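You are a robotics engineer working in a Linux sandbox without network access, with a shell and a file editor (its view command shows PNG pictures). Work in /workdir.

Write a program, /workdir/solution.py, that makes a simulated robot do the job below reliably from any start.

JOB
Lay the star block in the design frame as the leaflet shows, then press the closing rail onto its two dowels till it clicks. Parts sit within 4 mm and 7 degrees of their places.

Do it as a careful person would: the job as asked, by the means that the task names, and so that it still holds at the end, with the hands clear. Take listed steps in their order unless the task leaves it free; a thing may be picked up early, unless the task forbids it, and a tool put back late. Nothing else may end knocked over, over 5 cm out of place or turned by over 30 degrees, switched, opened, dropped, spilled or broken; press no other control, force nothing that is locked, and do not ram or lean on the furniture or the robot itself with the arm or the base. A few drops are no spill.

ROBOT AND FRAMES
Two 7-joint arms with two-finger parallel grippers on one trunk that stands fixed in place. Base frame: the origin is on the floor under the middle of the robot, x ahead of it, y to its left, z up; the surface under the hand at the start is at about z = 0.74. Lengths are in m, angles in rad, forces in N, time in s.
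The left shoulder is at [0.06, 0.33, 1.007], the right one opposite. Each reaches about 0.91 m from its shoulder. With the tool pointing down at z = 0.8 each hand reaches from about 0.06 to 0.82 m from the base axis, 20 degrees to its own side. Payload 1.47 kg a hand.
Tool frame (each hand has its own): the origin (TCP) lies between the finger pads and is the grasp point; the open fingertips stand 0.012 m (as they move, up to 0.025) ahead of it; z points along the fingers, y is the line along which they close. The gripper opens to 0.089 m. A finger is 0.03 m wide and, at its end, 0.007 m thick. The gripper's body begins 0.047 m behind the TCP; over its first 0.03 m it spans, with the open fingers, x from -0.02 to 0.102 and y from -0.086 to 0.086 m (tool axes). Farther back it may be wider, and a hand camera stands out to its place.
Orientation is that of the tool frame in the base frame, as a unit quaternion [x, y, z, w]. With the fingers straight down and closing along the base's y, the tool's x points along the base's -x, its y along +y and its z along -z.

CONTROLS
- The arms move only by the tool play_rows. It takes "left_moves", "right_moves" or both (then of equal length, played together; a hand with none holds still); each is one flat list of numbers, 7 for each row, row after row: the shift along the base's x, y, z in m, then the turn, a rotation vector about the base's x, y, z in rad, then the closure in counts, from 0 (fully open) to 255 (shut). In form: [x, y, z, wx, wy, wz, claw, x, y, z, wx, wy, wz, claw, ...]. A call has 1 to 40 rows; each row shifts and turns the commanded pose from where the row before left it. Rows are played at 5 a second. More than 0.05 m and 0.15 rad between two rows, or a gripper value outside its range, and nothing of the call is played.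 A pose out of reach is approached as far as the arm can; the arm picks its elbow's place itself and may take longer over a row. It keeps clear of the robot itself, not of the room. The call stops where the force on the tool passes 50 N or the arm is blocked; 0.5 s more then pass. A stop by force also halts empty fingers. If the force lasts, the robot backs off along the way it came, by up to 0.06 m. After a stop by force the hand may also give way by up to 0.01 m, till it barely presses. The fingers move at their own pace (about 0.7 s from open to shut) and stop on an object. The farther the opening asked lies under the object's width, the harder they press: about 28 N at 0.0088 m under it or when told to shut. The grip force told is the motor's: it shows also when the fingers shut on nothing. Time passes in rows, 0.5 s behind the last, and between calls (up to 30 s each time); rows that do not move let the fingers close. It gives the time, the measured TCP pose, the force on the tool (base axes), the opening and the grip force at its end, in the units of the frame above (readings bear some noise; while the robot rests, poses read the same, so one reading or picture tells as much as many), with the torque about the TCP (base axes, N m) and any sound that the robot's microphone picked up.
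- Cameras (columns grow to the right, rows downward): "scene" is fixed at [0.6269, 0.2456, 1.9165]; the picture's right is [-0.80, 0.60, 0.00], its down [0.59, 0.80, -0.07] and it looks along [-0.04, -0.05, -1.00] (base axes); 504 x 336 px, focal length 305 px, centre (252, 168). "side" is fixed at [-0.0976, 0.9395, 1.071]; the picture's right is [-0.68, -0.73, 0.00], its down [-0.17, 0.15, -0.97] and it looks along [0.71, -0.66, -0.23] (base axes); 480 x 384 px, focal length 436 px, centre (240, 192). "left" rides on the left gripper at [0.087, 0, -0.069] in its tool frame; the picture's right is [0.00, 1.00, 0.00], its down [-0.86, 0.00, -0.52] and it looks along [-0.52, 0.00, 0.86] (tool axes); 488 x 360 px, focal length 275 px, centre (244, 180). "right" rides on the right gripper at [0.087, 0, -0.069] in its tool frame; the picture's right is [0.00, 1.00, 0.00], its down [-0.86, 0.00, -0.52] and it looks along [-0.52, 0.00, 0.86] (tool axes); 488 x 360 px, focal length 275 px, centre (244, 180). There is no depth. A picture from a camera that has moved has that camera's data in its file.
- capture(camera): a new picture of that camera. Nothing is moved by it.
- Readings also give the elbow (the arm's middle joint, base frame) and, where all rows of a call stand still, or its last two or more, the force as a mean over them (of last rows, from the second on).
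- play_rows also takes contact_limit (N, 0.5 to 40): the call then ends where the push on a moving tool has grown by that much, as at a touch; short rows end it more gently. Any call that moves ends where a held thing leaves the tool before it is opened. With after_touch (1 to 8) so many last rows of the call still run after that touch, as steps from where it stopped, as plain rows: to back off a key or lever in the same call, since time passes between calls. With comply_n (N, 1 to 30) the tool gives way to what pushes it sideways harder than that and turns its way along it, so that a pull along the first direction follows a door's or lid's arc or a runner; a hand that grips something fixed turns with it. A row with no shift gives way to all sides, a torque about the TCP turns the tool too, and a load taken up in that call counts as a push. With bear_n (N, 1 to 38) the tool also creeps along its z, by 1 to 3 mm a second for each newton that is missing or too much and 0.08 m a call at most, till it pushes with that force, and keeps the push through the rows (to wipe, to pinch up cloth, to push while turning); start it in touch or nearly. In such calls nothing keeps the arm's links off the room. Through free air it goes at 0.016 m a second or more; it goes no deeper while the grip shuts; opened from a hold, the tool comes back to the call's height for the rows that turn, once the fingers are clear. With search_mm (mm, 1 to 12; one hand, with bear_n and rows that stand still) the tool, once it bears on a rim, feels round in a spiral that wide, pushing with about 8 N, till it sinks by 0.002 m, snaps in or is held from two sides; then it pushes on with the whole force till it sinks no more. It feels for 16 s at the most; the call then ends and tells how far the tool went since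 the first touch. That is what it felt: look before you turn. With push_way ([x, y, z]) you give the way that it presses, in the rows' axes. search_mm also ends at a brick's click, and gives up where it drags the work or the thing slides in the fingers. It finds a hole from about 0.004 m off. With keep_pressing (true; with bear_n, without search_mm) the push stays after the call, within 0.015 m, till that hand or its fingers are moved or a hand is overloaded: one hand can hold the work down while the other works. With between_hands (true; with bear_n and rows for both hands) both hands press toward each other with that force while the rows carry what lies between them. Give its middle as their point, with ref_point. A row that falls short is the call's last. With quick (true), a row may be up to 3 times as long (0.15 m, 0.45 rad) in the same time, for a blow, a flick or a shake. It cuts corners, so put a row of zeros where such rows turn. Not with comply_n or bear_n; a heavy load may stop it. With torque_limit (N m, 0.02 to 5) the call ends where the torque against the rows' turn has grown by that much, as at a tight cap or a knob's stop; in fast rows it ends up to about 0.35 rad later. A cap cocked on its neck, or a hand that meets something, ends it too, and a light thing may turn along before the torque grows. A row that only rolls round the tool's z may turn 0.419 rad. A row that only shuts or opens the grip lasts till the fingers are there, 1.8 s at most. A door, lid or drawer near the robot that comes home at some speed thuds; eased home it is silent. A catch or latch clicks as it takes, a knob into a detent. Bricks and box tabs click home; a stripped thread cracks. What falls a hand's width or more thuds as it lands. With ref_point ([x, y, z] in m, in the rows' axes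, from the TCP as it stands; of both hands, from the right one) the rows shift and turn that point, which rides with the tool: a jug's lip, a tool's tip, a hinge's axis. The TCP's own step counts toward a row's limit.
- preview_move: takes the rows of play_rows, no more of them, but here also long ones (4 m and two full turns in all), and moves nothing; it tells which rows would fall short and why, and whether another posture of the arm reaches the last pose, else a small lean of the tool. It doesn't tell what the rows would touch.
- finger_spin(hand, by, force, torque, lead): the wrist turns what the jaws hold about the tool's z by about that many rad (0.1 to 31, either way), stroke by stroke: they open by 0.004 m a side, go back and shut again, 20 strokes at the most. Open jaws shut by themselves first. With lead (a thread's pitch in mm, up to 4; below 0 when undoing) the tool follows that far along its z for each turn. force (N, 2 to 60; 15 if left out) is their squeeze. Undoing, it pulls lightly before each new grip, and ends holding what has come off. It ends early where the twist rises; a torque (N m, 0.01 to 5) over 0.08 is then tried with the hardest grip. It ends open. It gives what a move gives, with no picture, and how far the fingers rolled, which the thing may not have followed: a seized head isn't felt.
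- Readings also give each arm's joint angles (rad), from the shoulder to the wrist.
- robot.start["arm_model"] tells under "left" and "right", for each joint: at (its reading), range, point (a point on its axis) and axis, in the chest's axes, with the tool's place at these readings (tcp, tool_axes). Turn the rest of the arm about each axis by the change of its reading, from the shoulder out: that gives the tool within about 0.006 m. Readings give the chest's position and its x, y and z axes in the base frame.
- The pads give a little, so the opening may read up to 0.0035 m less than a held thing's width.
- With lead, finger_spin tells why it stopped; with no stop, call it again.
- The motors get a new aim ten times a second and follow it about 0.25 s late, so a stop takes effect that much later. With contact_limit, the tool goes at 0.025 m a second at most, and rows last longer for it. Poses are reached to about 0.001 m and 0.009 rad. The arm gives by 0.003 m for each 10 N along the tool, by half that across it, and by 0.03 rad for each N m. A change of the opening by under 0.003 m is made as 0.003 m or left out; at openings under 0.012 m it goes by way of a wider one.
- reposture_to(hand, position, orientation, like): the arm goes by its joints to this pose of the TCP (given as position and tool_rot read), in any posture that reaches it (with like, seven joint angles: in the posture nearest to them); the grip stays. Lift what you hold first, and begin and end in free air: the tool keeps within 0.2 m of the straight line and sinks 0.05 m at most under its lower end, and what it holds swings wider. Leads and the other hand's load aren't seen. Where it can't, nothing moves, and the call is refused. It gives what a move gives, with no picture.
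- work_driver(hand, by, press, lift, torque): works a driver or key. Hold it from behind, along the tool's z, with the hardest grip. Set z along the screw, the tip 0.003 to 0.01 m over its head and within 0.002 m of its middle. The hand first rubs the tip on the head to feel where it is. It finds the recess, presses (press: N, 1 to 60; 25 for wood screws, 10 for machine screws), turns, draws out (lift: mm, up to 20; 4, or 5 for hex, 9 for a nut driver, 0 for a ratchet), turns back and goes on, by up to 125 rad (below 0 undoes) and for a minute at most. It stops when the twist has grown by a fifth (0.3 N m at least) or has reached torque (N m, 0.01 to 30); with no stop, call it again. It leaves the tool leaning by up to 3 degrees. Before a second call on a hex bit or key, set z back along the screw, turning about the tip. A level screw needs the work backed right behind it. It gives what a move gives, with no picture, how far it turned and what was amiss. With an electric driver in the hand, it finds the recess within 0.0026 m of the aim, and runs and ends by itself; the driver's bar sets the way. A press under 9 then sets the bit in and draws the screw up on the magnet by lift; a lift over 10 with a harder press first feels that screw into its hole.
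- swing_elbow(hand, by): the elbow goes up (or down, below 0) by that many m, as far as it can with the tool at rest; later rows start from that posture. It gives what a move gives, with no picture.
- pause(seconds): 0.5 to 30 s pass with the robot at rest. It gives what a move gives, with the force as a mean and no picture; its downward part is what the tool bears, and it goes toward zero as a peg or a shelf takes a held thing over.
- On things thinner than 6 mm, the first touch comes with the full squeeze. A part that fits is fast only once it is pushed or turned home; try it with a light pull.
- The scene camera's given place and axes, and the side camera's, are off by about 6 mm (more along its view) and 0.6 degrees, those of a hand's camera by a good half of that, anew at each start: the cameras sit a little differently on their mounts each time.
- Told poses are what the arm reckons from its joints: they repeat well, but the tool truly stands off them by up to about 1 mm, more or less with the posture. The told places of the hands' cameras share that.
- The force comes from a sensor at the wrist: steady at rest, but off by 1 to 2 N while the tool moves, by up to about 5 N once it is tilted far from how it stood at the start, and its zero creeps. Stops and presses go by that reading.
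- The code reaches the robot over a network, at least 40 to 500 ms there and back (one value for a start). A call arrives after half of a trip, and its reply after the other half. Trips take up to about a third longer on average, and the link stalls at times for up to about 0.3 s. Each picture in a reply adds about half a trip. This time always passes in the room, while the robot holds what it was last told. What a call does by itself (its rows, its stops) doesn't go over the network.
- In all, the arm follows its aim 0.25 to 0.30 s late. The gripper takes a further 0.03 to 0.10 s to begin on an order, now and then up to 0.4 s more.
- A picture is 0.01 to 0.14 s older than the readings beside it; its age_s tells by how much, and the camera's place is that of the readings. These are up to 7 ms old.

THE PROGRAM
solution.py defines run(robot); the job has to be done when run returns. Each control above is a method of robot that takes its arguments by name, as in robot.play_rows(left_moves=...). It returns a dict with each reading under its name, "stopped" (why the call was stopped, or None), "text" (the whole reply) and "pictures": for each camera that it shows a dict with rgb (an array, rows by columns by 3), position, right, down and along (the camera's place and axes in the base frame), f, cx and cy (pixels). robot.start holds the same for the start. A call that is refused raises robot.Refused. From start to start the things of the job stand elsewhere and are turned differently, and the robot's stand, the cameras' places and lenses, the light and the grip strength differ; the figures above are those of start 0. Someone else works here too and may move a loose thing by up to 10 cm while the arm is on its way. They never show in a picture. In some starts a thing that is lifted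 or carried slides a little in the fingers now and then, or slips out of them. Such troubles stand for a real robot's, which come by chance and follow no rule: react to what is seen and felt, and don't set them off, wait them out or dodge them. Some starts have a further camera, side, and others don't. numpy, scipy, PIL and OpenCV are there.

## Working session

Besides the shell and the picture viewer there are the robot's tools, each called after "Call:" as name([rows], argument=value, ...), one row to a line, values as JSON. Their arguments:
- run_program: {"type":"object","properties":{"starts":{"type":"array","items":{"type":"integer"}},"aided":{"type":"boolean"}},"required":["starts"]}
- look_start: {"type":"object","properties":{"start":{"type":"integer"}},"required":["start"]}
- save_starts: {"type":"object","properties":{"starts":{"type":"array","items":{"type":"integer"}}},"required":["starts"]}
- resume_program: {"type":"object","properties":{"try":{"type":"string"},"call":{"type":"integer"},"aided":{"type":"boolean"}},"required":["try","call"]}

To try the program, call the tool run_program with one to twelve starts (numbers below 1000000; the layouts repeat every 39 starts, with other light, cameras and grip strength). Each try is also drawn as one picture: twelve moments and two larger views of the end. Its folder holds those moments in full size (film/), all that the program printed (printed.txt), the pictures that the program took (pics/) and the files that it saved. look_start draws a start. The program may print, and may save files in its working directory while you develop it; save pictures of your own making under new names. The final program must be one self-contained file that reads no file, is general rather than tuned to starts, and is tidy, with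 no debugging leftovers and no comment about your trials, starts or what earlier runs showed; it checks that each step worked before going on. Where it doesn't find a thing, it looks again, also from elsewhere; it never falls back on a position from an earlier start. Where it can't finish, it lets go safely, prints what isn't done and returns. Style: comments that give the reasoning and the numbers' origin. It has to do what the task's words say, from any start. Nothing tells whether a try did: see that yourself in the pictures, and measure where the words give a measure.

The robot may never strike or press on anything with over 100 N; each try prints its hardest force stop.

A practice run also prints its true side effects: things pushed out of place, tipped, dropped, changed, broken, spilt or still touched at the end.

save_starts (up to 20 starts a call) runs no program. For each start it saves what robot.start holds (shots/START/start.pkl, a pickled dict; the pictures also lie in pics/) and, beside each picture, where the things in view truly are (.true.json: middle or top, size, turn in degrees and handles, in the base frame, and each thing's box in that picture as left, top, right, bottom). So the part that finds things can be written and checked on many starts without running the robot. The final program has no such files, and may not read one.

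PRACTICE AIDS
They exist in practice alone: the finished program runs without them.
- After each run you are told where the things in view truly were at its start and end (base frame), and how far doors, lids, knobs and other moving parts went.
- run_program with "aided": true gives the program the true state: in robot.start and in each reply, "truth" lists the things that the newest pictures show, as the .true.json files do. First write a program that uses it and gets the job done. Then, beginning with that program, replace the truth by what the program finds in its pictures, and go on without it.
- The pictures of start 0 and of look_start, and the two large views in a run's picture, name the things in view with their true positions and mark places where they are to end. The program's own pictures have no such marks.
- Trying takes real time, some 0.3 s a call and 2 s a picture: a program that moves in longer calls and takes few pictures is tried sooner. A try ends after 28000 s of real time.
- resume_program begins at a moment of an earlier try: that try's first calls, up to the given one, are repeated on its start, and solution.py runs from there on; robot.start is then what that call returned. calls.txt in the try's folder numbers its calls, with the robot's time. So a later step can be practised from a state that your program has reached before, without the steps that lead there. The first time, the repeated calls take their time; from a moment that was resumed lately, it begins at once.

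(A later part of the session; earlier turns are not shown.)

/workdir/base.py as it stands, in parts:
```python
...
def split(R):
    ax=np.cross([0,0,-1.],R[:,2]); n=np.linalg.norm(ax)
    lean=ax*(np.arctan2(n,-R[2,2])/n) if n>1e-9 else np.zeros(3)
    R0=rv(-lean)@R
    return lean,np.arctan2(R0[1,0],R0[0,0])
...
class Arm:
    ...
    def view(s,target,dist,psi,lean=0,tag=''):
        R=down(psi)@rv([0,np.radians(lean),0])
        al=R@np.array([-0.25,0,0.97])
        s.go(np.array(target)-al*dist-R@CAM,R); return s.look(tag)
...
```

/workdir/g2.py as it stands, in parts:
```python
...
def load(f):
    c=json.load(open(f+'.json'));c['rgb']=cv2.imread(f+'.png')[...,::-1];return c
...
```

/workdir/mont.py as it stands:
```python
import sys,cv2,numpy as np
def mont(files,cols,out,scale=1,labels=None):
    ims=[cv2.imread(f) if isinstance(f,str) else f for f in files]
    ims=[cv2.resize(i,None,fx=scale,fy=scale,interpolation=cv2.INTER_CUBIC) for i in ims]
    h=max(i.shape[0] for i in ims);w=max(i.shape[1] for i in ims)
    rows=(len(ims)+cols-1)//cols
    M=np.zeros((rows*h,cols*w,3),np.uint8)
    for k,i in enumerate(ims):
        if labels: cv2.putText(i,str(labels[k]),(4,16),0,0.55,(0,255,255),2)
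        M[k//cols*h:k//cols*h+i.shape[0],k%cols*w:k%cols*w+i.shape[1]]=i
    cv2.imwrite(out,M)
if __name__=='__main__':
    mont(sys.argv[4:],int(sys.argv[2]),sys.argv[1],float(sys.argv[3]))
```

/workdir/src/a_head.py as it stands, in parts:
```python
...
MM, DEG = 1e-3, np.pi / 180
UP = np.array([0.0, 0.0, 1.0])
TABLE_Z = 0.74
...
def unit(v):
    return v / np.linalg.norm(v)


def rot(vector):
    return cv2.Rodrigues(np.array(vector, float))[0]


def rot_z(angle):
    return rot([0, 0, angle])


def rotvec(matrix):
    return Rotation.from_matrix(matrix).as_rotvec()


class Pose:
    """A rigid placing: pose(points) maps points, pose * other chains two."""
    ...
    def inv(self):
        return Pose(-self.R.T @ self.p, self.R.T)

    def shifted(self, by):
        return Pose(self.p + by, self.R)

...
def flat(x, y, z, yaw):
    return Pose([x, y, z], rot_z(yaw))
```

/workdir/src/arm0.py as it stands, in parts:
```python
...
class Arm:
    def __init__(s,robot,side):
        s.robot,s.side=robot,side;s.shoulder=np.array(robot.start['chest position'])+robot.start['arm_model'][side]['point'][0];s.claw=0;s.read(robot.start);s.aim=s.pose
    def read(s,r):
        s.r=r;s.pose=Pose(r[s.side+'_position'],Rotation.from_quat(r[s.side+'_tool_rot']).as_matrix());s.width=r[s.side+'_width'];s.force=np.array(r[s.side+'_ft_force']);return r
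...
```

```bash
cd /workdir; cat > src/b_shapes.py <<'E'


# ---------------------------------------------------------------- the kit

def rect(x0, x1, y0, y1):
    return np.array([[x0, y0], [x1, y0], [x1, y1], [x0, y1]], float)


def disc(radius, x=0.0, y=0.0, sides=16):
    """A polygon whose sides touch the circle."""
    a = np.arange(sides) * 2 * np.pi / sides
    return [x, y] + radius / np.cos(np.pi / sides) * np.c_[np.cos(a), np.sin(a)]


def outward(polygon):
    """Unit normals of the sides of an anticlockwise polygon."""
    e = np.roll(polygon, -1, 0) - polygon
    return np.c_[e[:, 1], -e[:, 0]] / np.linalg.norm(e, axis=1)[:, None]


def beyond(polygon, points):
    """How far points lie outside a convex polygon's nearest side (below 0: inside)."""
    n = outward(polygon)
    return (points @ n.T - (n * polygon).sum(1)).max(-1)


def at_height(points, z):
    return np.c_[points, np.full(len(points), z)]


class Prism:
    """A convex polygon drawn out from z0 to z1, kept as half spaces."""

    def __init__(self, polygon, z0, z1):
        self.polygon, self.z0, self.z1 = polygon, z0, z1
        n = outward(polygon)
        self.normals = np.r_[at_height(n, 0), [UP, -UP]]
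        self.offsets = np.r_[(n * polygon).sum(1), z1, -z0]

    def distance(self, points):
        return (points @ self.normals.T - self.offsets).max(-1)

    def hides(self, points, eye, margin):
        """Which sight lines from the points to the eye pass through the grown prism."""
        gap = points @ self.normals.T - self.offsets - margin
        rate = (eye - points) @ self.normals.T
        t = -gap / np.where(np.abs(rate) < 1e-12, 1e-12, rate)
        return np.where(rate < 0, t, 0).max(1).clip(0) < np.where(rate >= 0, t, 1).min(1).clip(None, 1)


class Shape:
    """Prisms, with sample points along the edges that a camera may see.

    The first prism is the body; its top face has the thing's colour. Each
    sample has a point, a direction, its side face's normal, and `rise`: the
    height from it to that face's other edge (0 for a printed line).
    """

    def __init__(self, prisms, symmetry=1, spacing=3 * MM, lines=()):
        self.prisms, self.symmetry = prisms, symmetry
        self.outline, self.top = prisms[0].polygon, prisms[0].z1
        self.radius = np.linalg.norm(self.outline, axis=1).max()
        rows = []
        for index, prism in enumerate(prisms):
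            height = prism.z1 - prism.z0
            for a, b, n in zip(prism.polygon, np.roll(prism.polygon, -1, 0), outward(prism.polygon)):
                for z, rise in ((prism.z1, -height), (prism.z0, height)):
                    for xy in self.along(a, b, spacing):
                        probe = np.r_[xy + n * MM, z + np.sign(rise) * MM]
                        if all(other.distance(probe) > 0 for other in prisms):   # no joint
                            rows.append([*xy, z, *unit(b - a), 0, *n, 0, rise, index])
        for a, b in np.array(lines).reshape(-1, 2, 2):
            rows += [[*xy, self.top, *unit(b - a), 0, 0, 0, 0, 0, -1] for xy in self.along(a, b, spacing)]
        rows = np.array(rows)
        self.points, self.directions, self.normals = rows[:, 0:3], rows[:, 3:6], rows[:, 6:9]
        self.rise, self.on_body = rows[:, 9], rows[:, 10] == 0
        grid = np.mgrid[-self.radius:self.radius:spacing, -self.radius:self.radius:spacing].reshape(2, -1).T
        self.face = at_height(grid[beyond(self.outline, grid) < -2.5 * MM], self.top)

    @staticmethod
    def along(a, b, spacing):
        """Points along a side that stay clear of its corners."""
        count = int(np.linalg.norm(b - a) / spacing) - 1
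        shares = np.arange(1, count + 1) / (count + 1) if count > 0 else np.array([0.5])
        return a + shares[:, None] * (b - a)


# Sizes of the kit, measured from close pictures of it. A patch's origin is
# under its knob, which stands at the square's middle or the triangle's incentre.
PATCH_THICK, KNOB_TOP, KNOB_RADIUS = 6 * MM, 22 * MM, 6.8 * MM
KNOB = Prism(disc(KNOB_RADIUS), PATCH_THICK, KNOB_TOP)
HALF, LEG = 31.05 * MM, 61 * MM
INRADIUS = LEG * (1 - 0.5 ** 0.5)
SQUARE = Shape([Prism(rect(-HALF, HALF, -HALF, HALF), 0, PATCH_THICK), KNOB], 4)
TRIANGLE = Shape([Prism(np.array([[0, 0], [LEG, 0], [0, LEG]]) - INRADIUS, 0, PATCH_THICK), KNOB])
RAIL_HALF, RAIL_WIDTH, RAIL_HEIGHT = 115.8 * MM, 19.6 * MM, 15.8 * MM
RAIL = Shape([Prism(rect(-RAIL_HALF, RAIL_HALF, -RAIL_WIDTH / 2, RAIL_WIDTH / 2), 0, RAIL_HEIGHT)], 2)

# The frame's origin is the middle of its floor; x points away from the open side.
CELL, INNER, OUTER = 63.6 * MM, 96.1 * MM, 115.8 * MM
FLOOR_HEIGHT, WALL_HEIGHT = 18 * MM, 8.5 * MM
DOWEL_X, DOWEL_Y, DOWEL_RADIUS, DOWEL_HEIGHT = -105.7 * MM, 85 * MM, 4 * MM, 11.5 * MM
WALLS = [rect(INNER, OUTER, -OUTER, OUTER), rect(-95.7 * MM, INNER, INNER, OUTER),
         rect(-95.7 * MM, INNER, -OUTER, -INNER)]
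FRAME = Shape(
    [Prism(rect(-95.7 * MM, INNER, -INNER, INNER), -0.5 * MM, 0),
     Prism(rect(-OUTER, OUTER, -OUTER, OUTER), -FLOOR_HEIGHT, -0.2 * MM)]
    + [Prism(wall, 0, WALL_HEIGHT) for wall in WALLS]
    + [Prism(disc(DOWEL_RADIUS, DOWEL_X, y, 12), 0, DOWEL_HEIGHT) for y in (DOWEL_Y, -DOWEL_Y)],
    spacing=5 * MM,
    lines=[np.array([[-INNER, s], [INNER, s]])[:, ::k] for s in (CELL / 2, -CELL / 2) for k in (1, -1)])

SHAPES = {"blue": SQUARE, "yellow": SQUARE, "red": TRIANGLE, "white": TRIANGLE,
          "rail": RAIL, "frame": FRAME}
E
cat > src/c_vision.py <<'E'


# ---------------------------------------------------------------- pictures

def ramp(x, zero, one):
    return np.clip((x - zero) / (one - zero), 0, 1)


def band(x, low, high, soft):
    return ramp(x, low - soft, low + soft) * ramp(x, high + soft, high - soft)


# Likeness (0 to 1) of a pixel to each material, from its warmth (log R/B),
# greenness (log G over the mean of R and B) and log brightness, all taken
# relative to the table top, which cancels the camera's cast and exposure.
COLOURS = {
    "blue": lambda w, g, b: ramp(w, -0.39, -0.52),
    "yellow": lambda w, g, b: ramp(w, 0.40, 0.65) * ramp(g, 0.04, 0.14),
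    "red": lambda w, g, b: ramp(g, -0.085, -0.15),
    "white": lambda w, g, b: band(w, -0.31, -0.11, 0.04) * band(g, -0.08, 0.005, 0.02) * ramp(b, -0.36, -0.14),
    "rail": lambda w, g, b: band(w, 0.075, 0.55, 0.04) * band(g, -0.03, 0.12, 0.015),
    "frame": lambda w, g, b: ramp(w, 0.0, 0.08) * band(g, -0.12, -0.025, 0.015) * ramp(b, -0.2, -0.35),
    "table": lambda w, g, b: band(w, -0.08, 0.07, 0.02) * band(g, -0.035, 0.035, 0.01) * ramp(b, -0.6, -0.4),
}


def finger_prisms(opening):
    """The fingers and, behind them, the linkage and the palm, in the tool frame."""
    tip = fingertip(opening)
    prisms = []
    for s in (1, -1):
        for reach, thick, wide in ((0, 7 * MM, 15 * MM), (19 * MM, 12 * MM, 16 * MM), (48 * MM, 35 * MM, 19 * MM)):
            y0, y1 = sorted((s * opening / 2, s * (opening / 2 + thick)))
            prisms.append(Prism(rect(-wide, wide, y0, y1), -0.07, tip - reach))
    return prisms


def fingertip(opening):
    """The tips ride on 55 mm links: 25 mm ahead of the TCP at 18 mm opening, 12 mm at full."""
    return np.sqrt(0.055 ** 2 - (opening / 2 - 0.009) ** 2) - 0.030


class View:
    """One picture of a hand camera, with the camera's and the tool's pose."""

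    def __init__(self, picture, mount, opening, table_colour=None):
        self.rgb = picture["rgb"].astype(np.float32)
        self.f = picture["f"]
        self.centre = np.array([picture["cx"], picture["cy"]]) - 0.5   # in array indices
        u, _, vt = np.linalg.svd(np.array([picture[k] for k in ("right", "down", "along")]).T)
        self.told = Pose(picture["position"], u @ vt)
        self.tool = self.told * CAMERA.inv()
        self.camera = self.told * mount
        self.fingers = finger_prisms(opening)
        log = np.log(cv2.GaussianBlur(self.rgb, (0, 0), 0.8) + 4)
        tone = np.dstack([log[..., 0] - log[..., 2], log[..., 1] - log[..., ::2].mean(2), log.mean(2)])
        self.table_colour = self.find_table_colour(tone, table_colour)
        self.tone = tone - self.table_colour
        self.maps = {}

    @staticmethod
    def find_table_colour(tone, known):
        """The commonest beige; once that is known, only beige close to it counts."""
        pixels = tone[::3, ::3].reshape(-1, 3)
        pixels = pixels[pixels[:, 2] > 4.3]
        if known is None:
            beige = pixels[(np.abs(pixels[:, 0] - 0.3) < 0.17) & (np.abs(pixels[:, 1] - 0.04) < 0.07)]
            known = np.median(beige if len(beige) else pixels, 0)
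        for _ in range(2):
            like = pixels[(np.abs(pixels[:, :2] - known[:2]) < [0.05, 0.025]).all(1)]
            if len(like) > 600:
                known = np.r_[np.median(like[:, :2], 0), np.percentile(like[:, 2], 60)]
        return known

    def colour(self, kind):
        if kind not in self.maps:
            self.maps[kind] = COLOURS[kind](*self.tone.transpose(2, 0, 1)).astype(np.float32)
        return self.maps[kind]

    def project(self, points):
        q = (points - self.camera.p) @ self.camera.R
        return self.centre + self.f * q[..., :2] / np.maximum(q[..., 2:], 1e-3)

    def sees(self, points, others=()):
        """Which points are in the picture and not behind the fingers or the (shape, pose) others."""
        uv = self.project(points)
        seen = ((uv > 3) & (uv < np.array(self.rgb.shape[1::-1]) - 4)).all(1)
        for prisms, pose in [(self.fingers, self.tool)] + [(s.prisms, p) for s, p in others]:
            back = pose.inv()
            margin = 2.5 * MM if prisms is self.fingers else 0.6 * MM
            for prism in prisms:
                seen[seen] = ~prism.hides(back(points[seen]), back(self.camera.p), margin)
        return seen

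    def sample(self, image, uv):
        flat_uv = uv.reshape(len(uv), -1, 2).astype(np.float32)
        values = cv2.remap(image, flat_uv, None, cv2.INTER_LINEAR, borderMode=cv2.BORDER_REPLICATE)
        return values.reshape(*uv.shape[:-1], -1)


# ---------------------------------------------------------------- fitting shapes to edges

def usable_edges(view, shape, pose, others):
    """Samples that show as an edge of their own, and which of them outline the shape."""
    eye = pose.inv()(view.camera.p)
    sight = eye - shape.points
    distance = np.linalg.norm(sight, axis=1)
    # The width in pixels at which each sample's side face shows; below 0 it is turned away.
    side = (sight * shape.normals).sum(1) / distance ** 2 * np.abs(shape.rise) * view.f
    upper, lower = shape.rise < 0, shape.rise > 0
    usable = (shape.rise == 0) | (side > 2.5) | (upper & (side < 0.6))
    usable &= view.sees(pose(shape.points), others)
    for prism in shape.prisms:
        usable[usable] = ~prism.hides(shape.points[usable], eye, -0.3 * MM)
    return usable, np.where(side > 2.5, lower, upper)


def find_edges(view, shape, pose, chosen, reach, kind=None):
    """Looks across each chosen sample, up to reach (m), for its edge in the picture.

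    With a kind, the edge is where that colour ends; without, it is the nearest
    strong step, or the dark line. Gives pixel, normal and whether it was found.
    """
    points = pose(shape.points[chosen])
    uv = view.project(points)
    along = view.project(points + 1.2 * MM * shape.directions[chosen] @ pose.R.T) - uv
    across = along[:, ::-1] * [1, -1] / (np.linalg.norm(along, axis=1)[:, None] + 1e-9)
    reach = max(2.0, reach * view.f / np.linalg.norm(points.mean(0) - view.camera.p))
    steps = np.arange(-int(2 * reach) - 6, int(2 * reach) + 7) / 2
    grid = (uv[:, None, None] + across[:, None, None] * steps[:, None, None]
            + along[:, None, None] * np.linspace(-1, 1, 5)[:, None])
    profile = view.sample(view.colour(kind) if kind else view.rgb, grid).mean(2)
    score = np.zeros(profile.shape[:2])
    if kind:
        score[:, 4:-4] = 40 * (profile[:, :-8, 0] + profile[:, 2:-6, 0]
                               - profile[:, 6:-2, 0] - profile[:, 8:, 0]) / 2
        score *= -1   # an anticlockwise outline appears clockwise: `across` points inward
    else:
        score[:, 2:-2] = np.linalg.norm(profile[:, 4:] - profile[:, :-4], axis=2)
        line = shape.rise[chosen] == 0
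        light = profile[line].sum(2)
        score[line] = np.pad(np.minimum(light[:, 6:], light[:, :-6]) - light[:, 3:-3], ((0, 0), (3, 3)))
    peak = (score >= np.roll(score, 1, 1)) & (score > np.roll(score, -1, 1)) & (np.abs(steps) <= reach)
    best = (score * peak * np.exp(-0.5 * (steps / reach) ** 2)).argmax(1).clip(1, len(steps) - 2)
    k = np.arange(len(best))
    a, b, c = score[k, best - 1], score[k, best], score[k, best + 1]
    offset = steps[best] + 0.25 * (a - c) / np.minimum(a - 2 * b + c, -1e-6)
    return uv + across * offset[:, None], across, peak[k, best] & (b > 9)


def edge_errors(view, points, pixels, across):
    """Distances (px) of projected points from their edges, and their gradients by the points."""
    q = (points - view.camera.p) @ view.camera.R
    errors = ((view.project(points) - pixels) * across).sum(1)
    slope = np.c_[across, -(across * q[:, :2]).sum(1) / q[:, 2]] * view.f / q[:, 2:]
    return errors, slope @ view.camera.R.T


class Fit:
    """A thing's pose in a picture, and how well the picture bears it out."""

    def __init__(self, view, kind, pose, others):
        shape = SHAPES[kind]
        self.kind, self.pose = kind, pose
        usable, rim = usable_edges(view, shape, pose, others)
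        self.support = self.colour = self.knob = self.hits = 0.0
        self.share = (usable & rim & shape.on_body).sum() / (rim & shape.on_body).sum()
        if usable.sum() < 8:
            return
        pixels, across, found = find_edges(view, shape, pose, usable, 0.0)
        errors = edge_errors(view, pose(shape.points[usable]), pixels, across)[0]
        agree = found * np.exp(-0.5 * (errors / 0.8) ** 2)
        self.hits, self.support = agree.sum(), agree.mean()
        self.colour = self.likeness(view, kind, pose(shape.face), [(shape, pose.shifted(-MM * pose.R[:, 2]))] + others)
        self.knob = self.likeness(view, "rail", pose(at_height(disc(4 * MM), KNOB_TOP)), others)

    @staticmethod
    def likeness(view, kind, points, others):
        points = points[view.sees(points, others)]
        return view.sample(view.colour(kind), view.project(points)).mean() if len(points) else 0.0

    def __repr__(self):
        return "%s %s yaw %.1f tilt %.1f sup %.2f col %.2f knob %.2f share %.2f hits %d" % (
            self.kind, (self.pose.p * 1e3).round(1), self.pose.yaw / DEG, self.pose.tilt / DEG,
            self.support, self.colour, self.knob, self.share, self.hits)


def fit(view, kind, guess, spread, others=(), reach=0.0, prior=None, axes=None):
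    """Moves a shape from a guess until its edges lie on the picture's.

    spread gives how far it may lie from the prior (the guess, if none is given):
    three shifts (mm) and three turns (degrees) along axes (the base's, if none).
    A reach (m) first draws the outline onto the thing's colour from that far off.
    """
    shape, others = SHAPES[kind], list(others)
    prior = prior or guess
    axes = np.eye(3) if axes is None else axes
    stiffness = np.kron(np.eye(2), axes.T) / (np.array(spread) * np.repeat([MM, DEG], 3))[:, None]
    pivot = np.array([0, 0, shape.prisms[-1].z1 * 0.75])   # where the fingers hold it
    stages = [(r, kind) for r in (reach, reach, reach / 2, reach / 3) if r]
    stages += [(r, None) for r in ((4 * MM, 3 * MM, 2 * MM) if kind == "frame" else ()) + (1.5 * MM, MM, 0.0)]
    pose = guess
    for stage_reach, colour in stages:
        usable, rim = usable_edges(view, shape, pose, others)
        if colour:   # a white patch's shaded sides are not white: its top face is the outline
            usable &= shape.on_body & (shape.rise < 0 if kind == "white" else rim)
        if usable.sum() < 8:
            break
        pixels, across, found = find_edges(view, shape, pose, usable, stage_reach, colour)
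        scale = max(0.5, 0.4 * stage_reach * view.f / np.linalg.norm(pose.p - view.camera.p))
        for _ in range(3):
            points, centre = pose(shape.points[usable]), pose(pivot)
            errors, slope = edge_errors(view, points, pixels, across)
            weights = found / (1 + (errors / scale) ** 2) ** 2 / (2 * scale) ** 2
            J = np.c_[slope, np.cross(points - centre, slope)]
            off = np.r_[centre - prior(pivot), rotvec(pose.R @ prior.R.T)]
            step = -np.linalg.solve(J.T @ (J * weights[:, None]) + stiffness.T @ stiffness,
                                    J.T @ (weights * errors) + stiffness.T @ stiffness @ off)
            R = rot(step[3:]) @ pose.R
            pose = Pose(centre + step[:3] - R @ pivot, R)
    return Fit(view, kind, pose, others)


# ---------------------------------------------------------------- searching the table

PIXEL = 2 * MM   # of the top-down maps


class TopDown:
    """A grid on a level plane, onto which a view's colour maps are laid."""

    def __init__(self, view, middle, half, z, others=()):
        self.view, self.z = view, z
        steps = np.arange(-half, half, PIXEL)
        self.xy = np.dstack(np.meshgrid(middle[0] + steps, middle[1] + steps, indexing="ij"))
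        points = at_height(self.xy.reshape(-1, 2), z)
        self.uv = view.project(points).reshape(self.xy.shape)
        coarse = self.xy[::3, ::3]
        seen = view.sees(at_height(coarse.reshape(-1, 2), z), others).reshape(coarse.shape[:2])
        self.seen = np.kron(seen, np.ones((3, 3), np.float32))[:len(steps), :len(steps)]

    def colour(self, kind):
        return self.view.sample(self.view.colour(kind), self.uv)[..., 0] * self.seen

    def matches(self, kind, template, radius, yaws, least):
        """Best places for template(points) -> (where the colour is, where it is not)."""
        image = self.colour(kind)
        if image.sum() < 50:
            return []
        steps = np.arange(-int(radius / PIXEL), int(radius / PIXEL) + 1) * PIXEL
        grid = np.dstack(np.meshgrid(steps, steps, indexing="ij"))
        scores = []
        for yaw in yaws:
            inside, around = template(grid @ rot_z(yaw)[:2, :2])
            kernel = (inside / inside.sum() - around / around.sum()).astype(np.float32)
            scores.append(cv2.filter2D(image, -1, kernel, borderType=cv2.BORDER_CONSTANT))
        best, which = np.max(scores, 0), np.argmax(scores, 0)
        peaks = np.argwhere((best > least) & (best == cv2.dilate(best, np.ones((17, 17)))))
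        peaks = sorted(map(tuple, peaks), key=lambda ij: -best[ij])
        return [(best[ij], *self.xy[ij], yaws[which[ij]]) for ij in peaks[:8]]


LYING = (30, 30, 8, 15, 15, 30)   # spread of a thing that lies loose, perhaps on a board's edge


def plausible(found):
    """Edges, colour and, on a patch, the wooden knob must all be there."""
    knob = found.kind == "rail" or found.knob > 0.4
    lies = found.pose.tilt < 50 * DEG and -0.008 < found.pose.p[2] - TABLE_Z < 0.045
    return knob and lies and found.support > 0.5 and found.colour > 0.55 and found.share > 0.55


def find_things(view, kind, middle, half, others=()):
    """All things of a kind that lie within half (m) of middle in this view."""
    shape = SHAPES[kind]

    def template(points):
        out = beyond(shape.outline, points)
        inside = ramp(out, 0, -2 * MM)
        if kind != "rail":
            inside = inside * (np.linalg.norm(points, axis=-1) > 9 * MM)
        return inside, band(out, 3 * MM, 9 * MM, MM)

    z = TABLE_Z + 0.004   # between the table and the 8 mm boards
    yaws = np.arange(0, 360 / shape.symmetry, 3 if kind == "rail" else 10) * DEG
    plane = TopDown(view, middle, half, z + shape.top, others)
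    things = []
    for _, x, y, yaw in plane.matches(kind, template, shape.radius + 0.012, yaws, 0.3):
        found = fit(view, kind, flat(x, y, z, yaw), LYING, others, 7 * MM)
        if plausible(found) and all(np.linalg.norm(found.pose.p - t.pose.p) > 0.025 for t in things):
            things.append(found)
        elif DEBUG: print('    rejected %.2f' % _, found)
    return things


ON_TABLE = (20, 20, 1, 0.05, 0.05, 10)   # spread of the frame, which stands flat


def find_frame(view, middle, half):
    """The frame is a brown ring; the side with the two pale dowels is the open one."""
    def template(points):
        out = np.abs(points).max(-1)
        return band(out, INNER, OUTER, MM), band(out, 0.08, 0.09, MM) + band(out, 0.124, 0.134, MM)

    z = TABLE_Z + FLOOR_HEIGHT
    plane = TopDown(view, middle, half, z + 0.004)
    for _, x, y, yaw in plane.matches("frame", template, 0.19, np.arange(0, 90, 3) * DEG, 0.25)[:1]:
        fits = [fit(view, "frame", flat(x, y, z, yaw + k * np.pi / 2), ON_TABLE) for k in range(4)]
        dowels = at_height(np.array([[DOWEL_X, DOWEL_Y], [DOWEL_X, -DOWEL_Y]]), DOWEL_HEIGHT)
        return max(fits, key=lambda f: f.support + f.likeness(view, "rail", f.pose(dowels), []))
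    return None
E
cat >> src/a_head.py <<'E'


# The hand camera in the tool frame, as given; its axes are right, down and along.
_S, _C = 0.5157, 0.8568
CAMERA = Pose([0.087, 0, -0.069], np.array([[0, 1, 0], [-_C, 0, -_S], [-_S, 0, _C]]).T / np.array([1, np.hypot(_S, _C), np.hypot(_S, _C)]))
DEBUG = False
E
cat > dv.py <<'E'
import pickle,glob,time,sys
exec(''.join(open(f).read() for f in ['src/a_head.py','src/b_shapes.py','src/c_vision.py']))
from mont import mont
np.set_printoptions(suppress=True,linewidth=200,precision=3)
def draw(v,fits,scale=2,others=[]):
    im=cv2.resize(v.rgb[...,::-1].astype(np.uint8),None,fx=scale,fy=scale,interpolation=cv2.INTER_CUBIC)
    for f in fits:
        s=SHAPES[f.kind];u,_=usable_edges(v,s,f.pose,others)
        for p in (v.project(f.pose(s.points[u]))+.5)*scale-.5: cv2.circle(im,tuple((p*16).astype(int)),14,(0,255,0),-1,cv2.LINE_AA,4)
    return im
def tpose(t):
    k=t['name'].split()[0];k={'closing':'rail','design':'frame'}.get(k,k)
    if k not in SHAPES: return None,None
    P=flat(*t['centre'],t['yaw']*DEG)
    if SHAPES[k] is TRIANGLE: P=P.shifted(P.R@[-.0122,-.0122,0])
    return k,P
E
cat > t1.py <<'E'
exec(open('dv.py').read())
ims=[]
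for s,i in((14,0),(14,2),(18,2),(23,2)):
    S,T=pickle.load(open(f'runs/007_start{s}/shots.pkl','rb'))
    S=[c for c in S if c['tag']=='survey']
    if s==14 and i==0: i=4
    v=View(S[i],Pose(),S[i]['width']);print(v.table_colour)
    pal={'blue':(255,80,0),'yellow':(0,255,255),'red':(0,0,255),'white':(255,255,255),'rail':(0,140,255),'frame':(120,0,120),'table':(0,60,0)}
    m=sum(v.colour(k)[...,None]*np.array(c) for k,c in pal.items()).clip(0,255).astype(np.uint8)
    yy,xx=np.mgrid[0:360,0:488];P=v.camera(np.stack([(xx-243.5)/v.f,(yy-179.5)/v.f,xx*0+1],-1).reshape(-1,3)*.3)
    im=v.rgb[...,::-1].astype(np.uint8).copy();e=cv2.Canny((~v.sees(P)).reshape(360,488).astype(np.uint8)*255,50,100);im[e>0]=(0,255,0)
    ims+=[im,m]
mont(ims,4,'v/a.png',1)
E
python3 t1.py
```

```text
[0.196 0.024 5.017]
[0.169 0.02  5.057]
[0.231 0.02  5.014]
[0.266 0.027 4.901]
```

View /workdir/v/a.png

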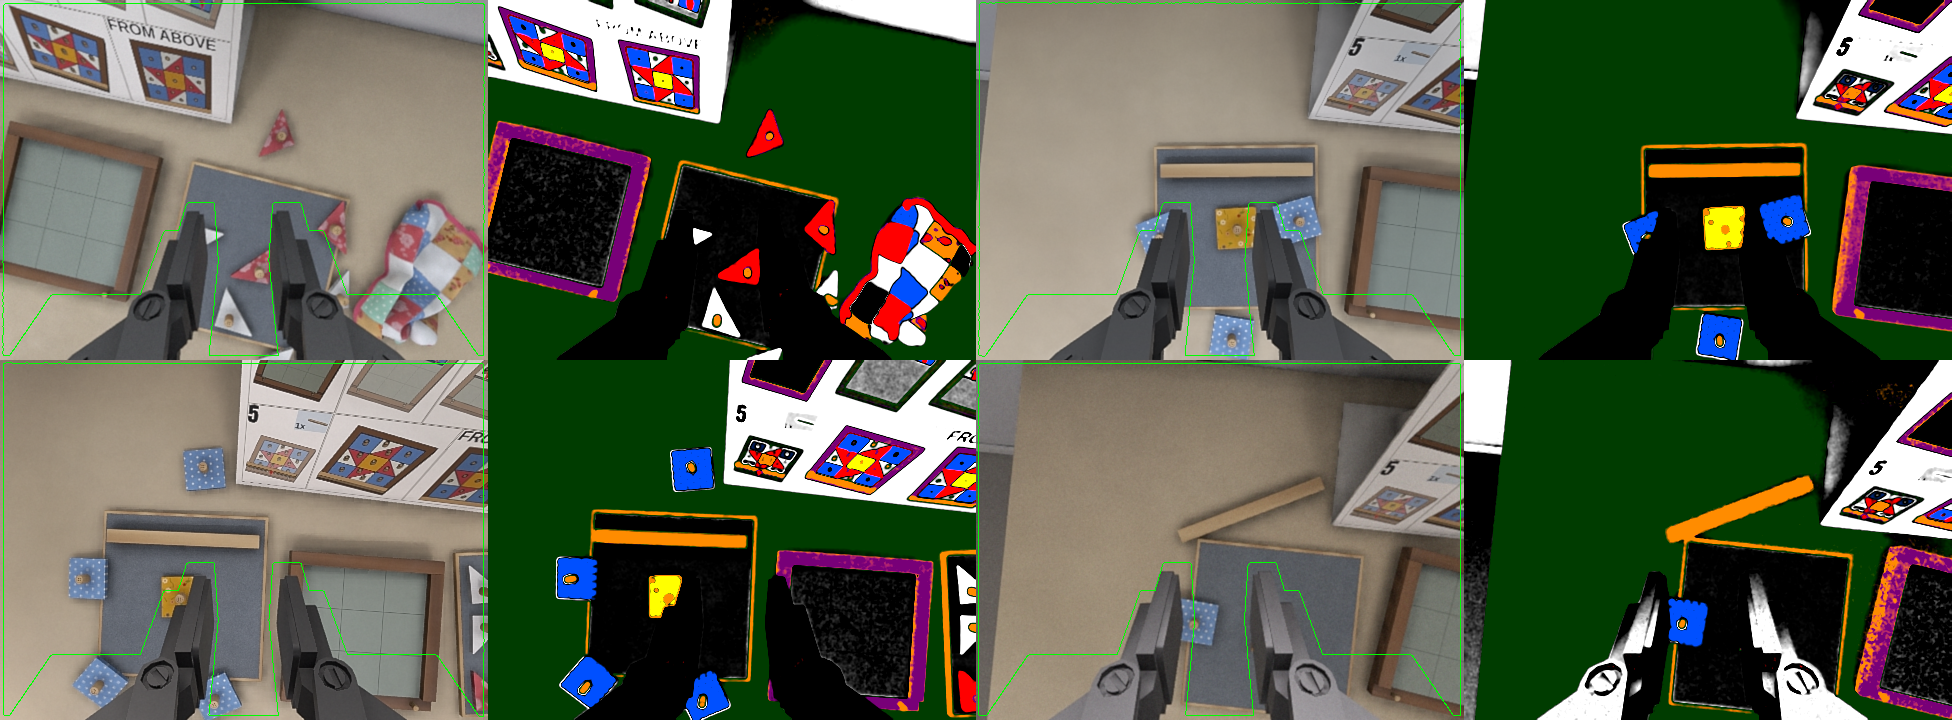

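```bash
cd /workdir && ls && cat src/a_head.py src/b_shapes.py
```

```text
base.py
cs.py
dv.py
e.py
g1.py
g2.py
kin.py
lf.py
m0.npy
mont.py
pics
rs.py
runs
shots
solution.py
src
st.py
start0
t1.py
v
vis0.py
import cv2
import numpy as np
from scipy.spatial.transform import Rotation

MM, DEG = 1e-3, np.pi / 180
UP = np.array([0.0, 0.0, 1.0])
TABLE_Z = 0.74


# ---------------------------------------------------------------- geometry

def wrap(angle):
    return (angle + np.pi) % (2 * np.pi) - np.pi


def unit(v):
    return v / np.linalg.norm(v)


def rot(vector):
    return cv2.Rodrigues(np.array(vector, float))[0]


def rot_z(angle):
    return rot([0, 0, angle])


def rotvec(matrix):
    return Rotation.from_matrix(matrix).as_rotvec()


class Pose:
    """A rigid placing: pose(points) maps points, pose * other chains two."""

    def __init__(self, p=(0, 0, 0), R=None):
        self.p = np.array(p, float)
        self.R = np.eye(3) if R is None else R

    def __call__(self, points):
        return np.asarray(points) @ self.R.T + self.p

    def __mul__(self, other):
        return Pose(self(other.p), self.R @ other.R)

    def inv(self):
        return Pose(-self.R.T @ self.p, self.R.T)

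    def shifted(self, by):
        return Pose(self.p + by, self.R)

    @property
    def yaw(self):
        """Heading of the x axis once the z axis is swung upright (or straight down)."""
        R, sign = self.R, np.sign(self.R[2, 2])
        return np.arctan2(R[1, 0] - sign * R[0, 1], R[0, 0] + sign * R[1, 1])

    @property
    def tilt(self):
        return np.arccos(min(1.0, abs(self.R[2, 2])))


def flat(x, y, z, yaw):
    return Pose([x, y, z], rot_z(yaw))


# The hand camera in the tool frame, as given; its axes are right, down and along.
_S, _C = 0.5157, 0.8568
CAMERA = Pose([0.087, 0, -0.069], np.array([[0, 1, 0], [-_C, 0, -_S], [-_S, 0, _C]]).T / np.array([1, np.hypot(_S, _C), np.hypot(_S, _C)]))
DEBUG = False


# ---------------------------------------------------------------- the kit

def rect(x0, x1, y0, y1):
    return np.array([[x0, y0], [x1, y0], [x1, y1], [x0, y1]], float)


def disc(radius, x=0.0, y=0.0, sides=16):
    """A polygon whose sides touch the circle."""
    a = np.arange(sides) * 2 * np.pi / sides
    return [x, y] + radius / np.cos(np.pi / sides) * np.c_[np.cos(a), np.sin(a)]


def outward(polygon):
    """Unit normals of the sides of an anticlockwise polygon."""
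    e = np.roll(polygon, -1, 0) - polygon
    return np.c_[e[:, 1], -e[:, 0]] / np.linalg.norm(e, axis=1)[:, None]


def beyond(polygon, points):
    """How far points lie outside a convex polygon's nearest side (below 0: inside)."""
    n = outward(polygon)
    return (points @ n.T - (n * polygon).sum(1)).max(-1)


def at_height(points, z):
    return np.c_[points, np.full(len(points), z)]


class Prism:
    """A convex polygon drawn out from z0 to z1, kept as half spaces."""

    def __init__(self, polygon, z0, z1):
        self.polygon, self.z0, self.z1 = polygon, z0, z1
        n = outward(polygon)
        self.normals = np.r_[at_height(n, 0), [UP, -UP]]
        self.offsets = np.r_[(n * polygon).sum(1), z1, -z0]

    def distance(self, points):
        return (points @ self.normals.T - self.offsets).max(-1)

    def hides(self, points, eye, margin):
        """Which sight lines from the points to the eye pass through the grown prism."""
        gap = points @ self.normals.T - self.offsets - margin
        rate = (eye - points) @ self.normals.T
        t = -gap / np.where(np.abs(rate) < 1e-12, 1e-12, rate)
        return np.where(rate < 0, t, 0).max(1).clip(0) < np.where(rate >= 0, t, 1).min(1).clip(None, 1)


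class Shape:
    """Prisms, with sample points along the edges that a camera may see.

    The first prism is the body; its top face has the thing's colour. Each
    sample has a point, a direction, its side face's normal, and `rise`: the
    height from it to that face's other edge (0 for a printed line).
    """

    def __init__(self, prisms, symmetry=1, spacing=3 * MM, lines=()):
        self.prisms, self.symmetry = prisms, symmetry
        self.outline, self.top = prisms[0].polygon, prisms[0].z1
        self.radius = np.linalg.norm(self.outline, axis=1).max()
        rows = []
        for index, prism in enumerate(prisms):
            height = prism.z1 - prism.z0
            for a, b, n in zip(prism.polygon, np.roll(prism.polygon, -1, 0), outward(prism.polygon)):
                for z, rise in ((prism.z1, -height), (prism.z0, height)):
                    for xy in self.along(a, b, spacing):
                        probe = np.r_[xy + n * MM, z + np.sign(rise) * MM]
                        if all(other.distance(probe) > 0 for other in prisms):   # no joint
                            rows.append([*xy, z, *unit(b - a), 0, *n, 0, rise, index])
        for a, b in np.array(lines).reshape(-1, 2, 2):
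            rows += [[*xy, self.top, *unit(b - a), 0, 0, 0, 0, 0, -1] for xy in self.along(a, b, spacing)]
        rows = np.array(rows)
        self.points, self.directions, self.normals = rows[:, 0:3], rows[:, 3:6], rows[:, 6:9]
        self.rise, self.on_body = rows[:, 9], rows[:, 10] == 0
        grid = np.mgrid[-self.radius:self.radius:spacing, -self.radius:self.radius:spacing].reshape(2, -1).T
        self.face = at_height(grid[beyond(self.outline, grid) < -2.5 * MM], self.top)

    @staticmethod
    def along(a, b, spacing):
        """Points along a side that stay clear of its corners."""
        count = int(np.linalg.norm(b - a) / spacing) - 1
        shares = np.arange(1, count + 1) / (count + 1) if count > 0 else np.array([0.5])
        return a + shares[:, None] * (b - a)


# Sizes of the kit, measured from close pictures of it. A patch's origin is
# under its knob, which stands at the square's middle or the triangle's incentre.
PATCH_THICK, KNOB_TOP, KNOB_RADIUS = 6 * MM, 22 * MM, 6.8 * MM
KNOB = Prism(disc(KNOB_RADIUS), PATCH_THICK, KNOB_TOP)
HALF, LEG = 31.05 * MM, 61 * MM
INRADIUS = LEG * (1 - 0.5 ** 0.5)
SQUARE = Shape([Prism(rect(-HALF, HALF, -HALF, HALF), 0, PATCH_THICK), KNOB], 4)
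TRIANGLE = Shape([Prism(np.array([[0, 0], [LEG, 0], [0, LEG]]) - INRADIUS, 0, PATCH_THICK), KNOB])
RAIL_HALF, RAIL_WIDTH, RAIL_HEIGHT = 115.8 * MM, 19.6 * MM, 15.8 * MM
RAIL = Shape([Prism(rect(-RAIL_HALF, RAIL_HALF, -RAIL_WIDTH / 2, RAIL_WIDTH / 2), 0, RAIL_HEIGHT)], 2)

# The frame's origin is the middle of its floor; x points away from the open side.
CELL, INNER, OUTER = 63.6 * MM, 96.1 * MM, 115.8 * MM
FLOOR_HEIGHT, WALL_HEIGHT = 18 * MM, 8.5 * MM
DOWEL_X, DOWEL_Y, DOWEL_RADIUS, DOWEL_HEIGHT = -105.7 * MM, 85 * MM, 4 * MM, 11.5 * MM
WALLS = [rect(INNER, OUTER, -OUTER, OUTER), rect(-95.7 * MM, INNER, INNER, OUTER),
         rect(-95.7 * MM, INNER, -OUTER, -INNER)]
FRAME = Shape(
    [Prism(rect(-95.7 * MM, INNER, -INNER, INNER), -0.5 * MM, 0),
     Prism(rect(-OUTER, OUTER, -OUTER, OUTER), -FLOOR_HEIGHT, -0.2 * MM)]
    + [Prism(wall, 0, WALL_HEIGHT) for wall in WALLS]
    + [Prism(disc(DOWEL_RADIUS, DOWEL_X, y, 12), 0, DOWEL_HEIGHT) for y in (DOWEL_Y, -DOWEL_Y)],
    spacing=5 * MM,
    lines=[np.array([[-INNER, s], [INNER, s]])[:, ::k] for s in (CELL / 2, -CELL / 2) for k in (1, -1)])

SHAPES = {"blue": SQUARE, "yellow": SQUARE, "red": TRIANGLE, "white": TRIANGLE,
          "rail": RAIL, "frame": FRAME}
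```

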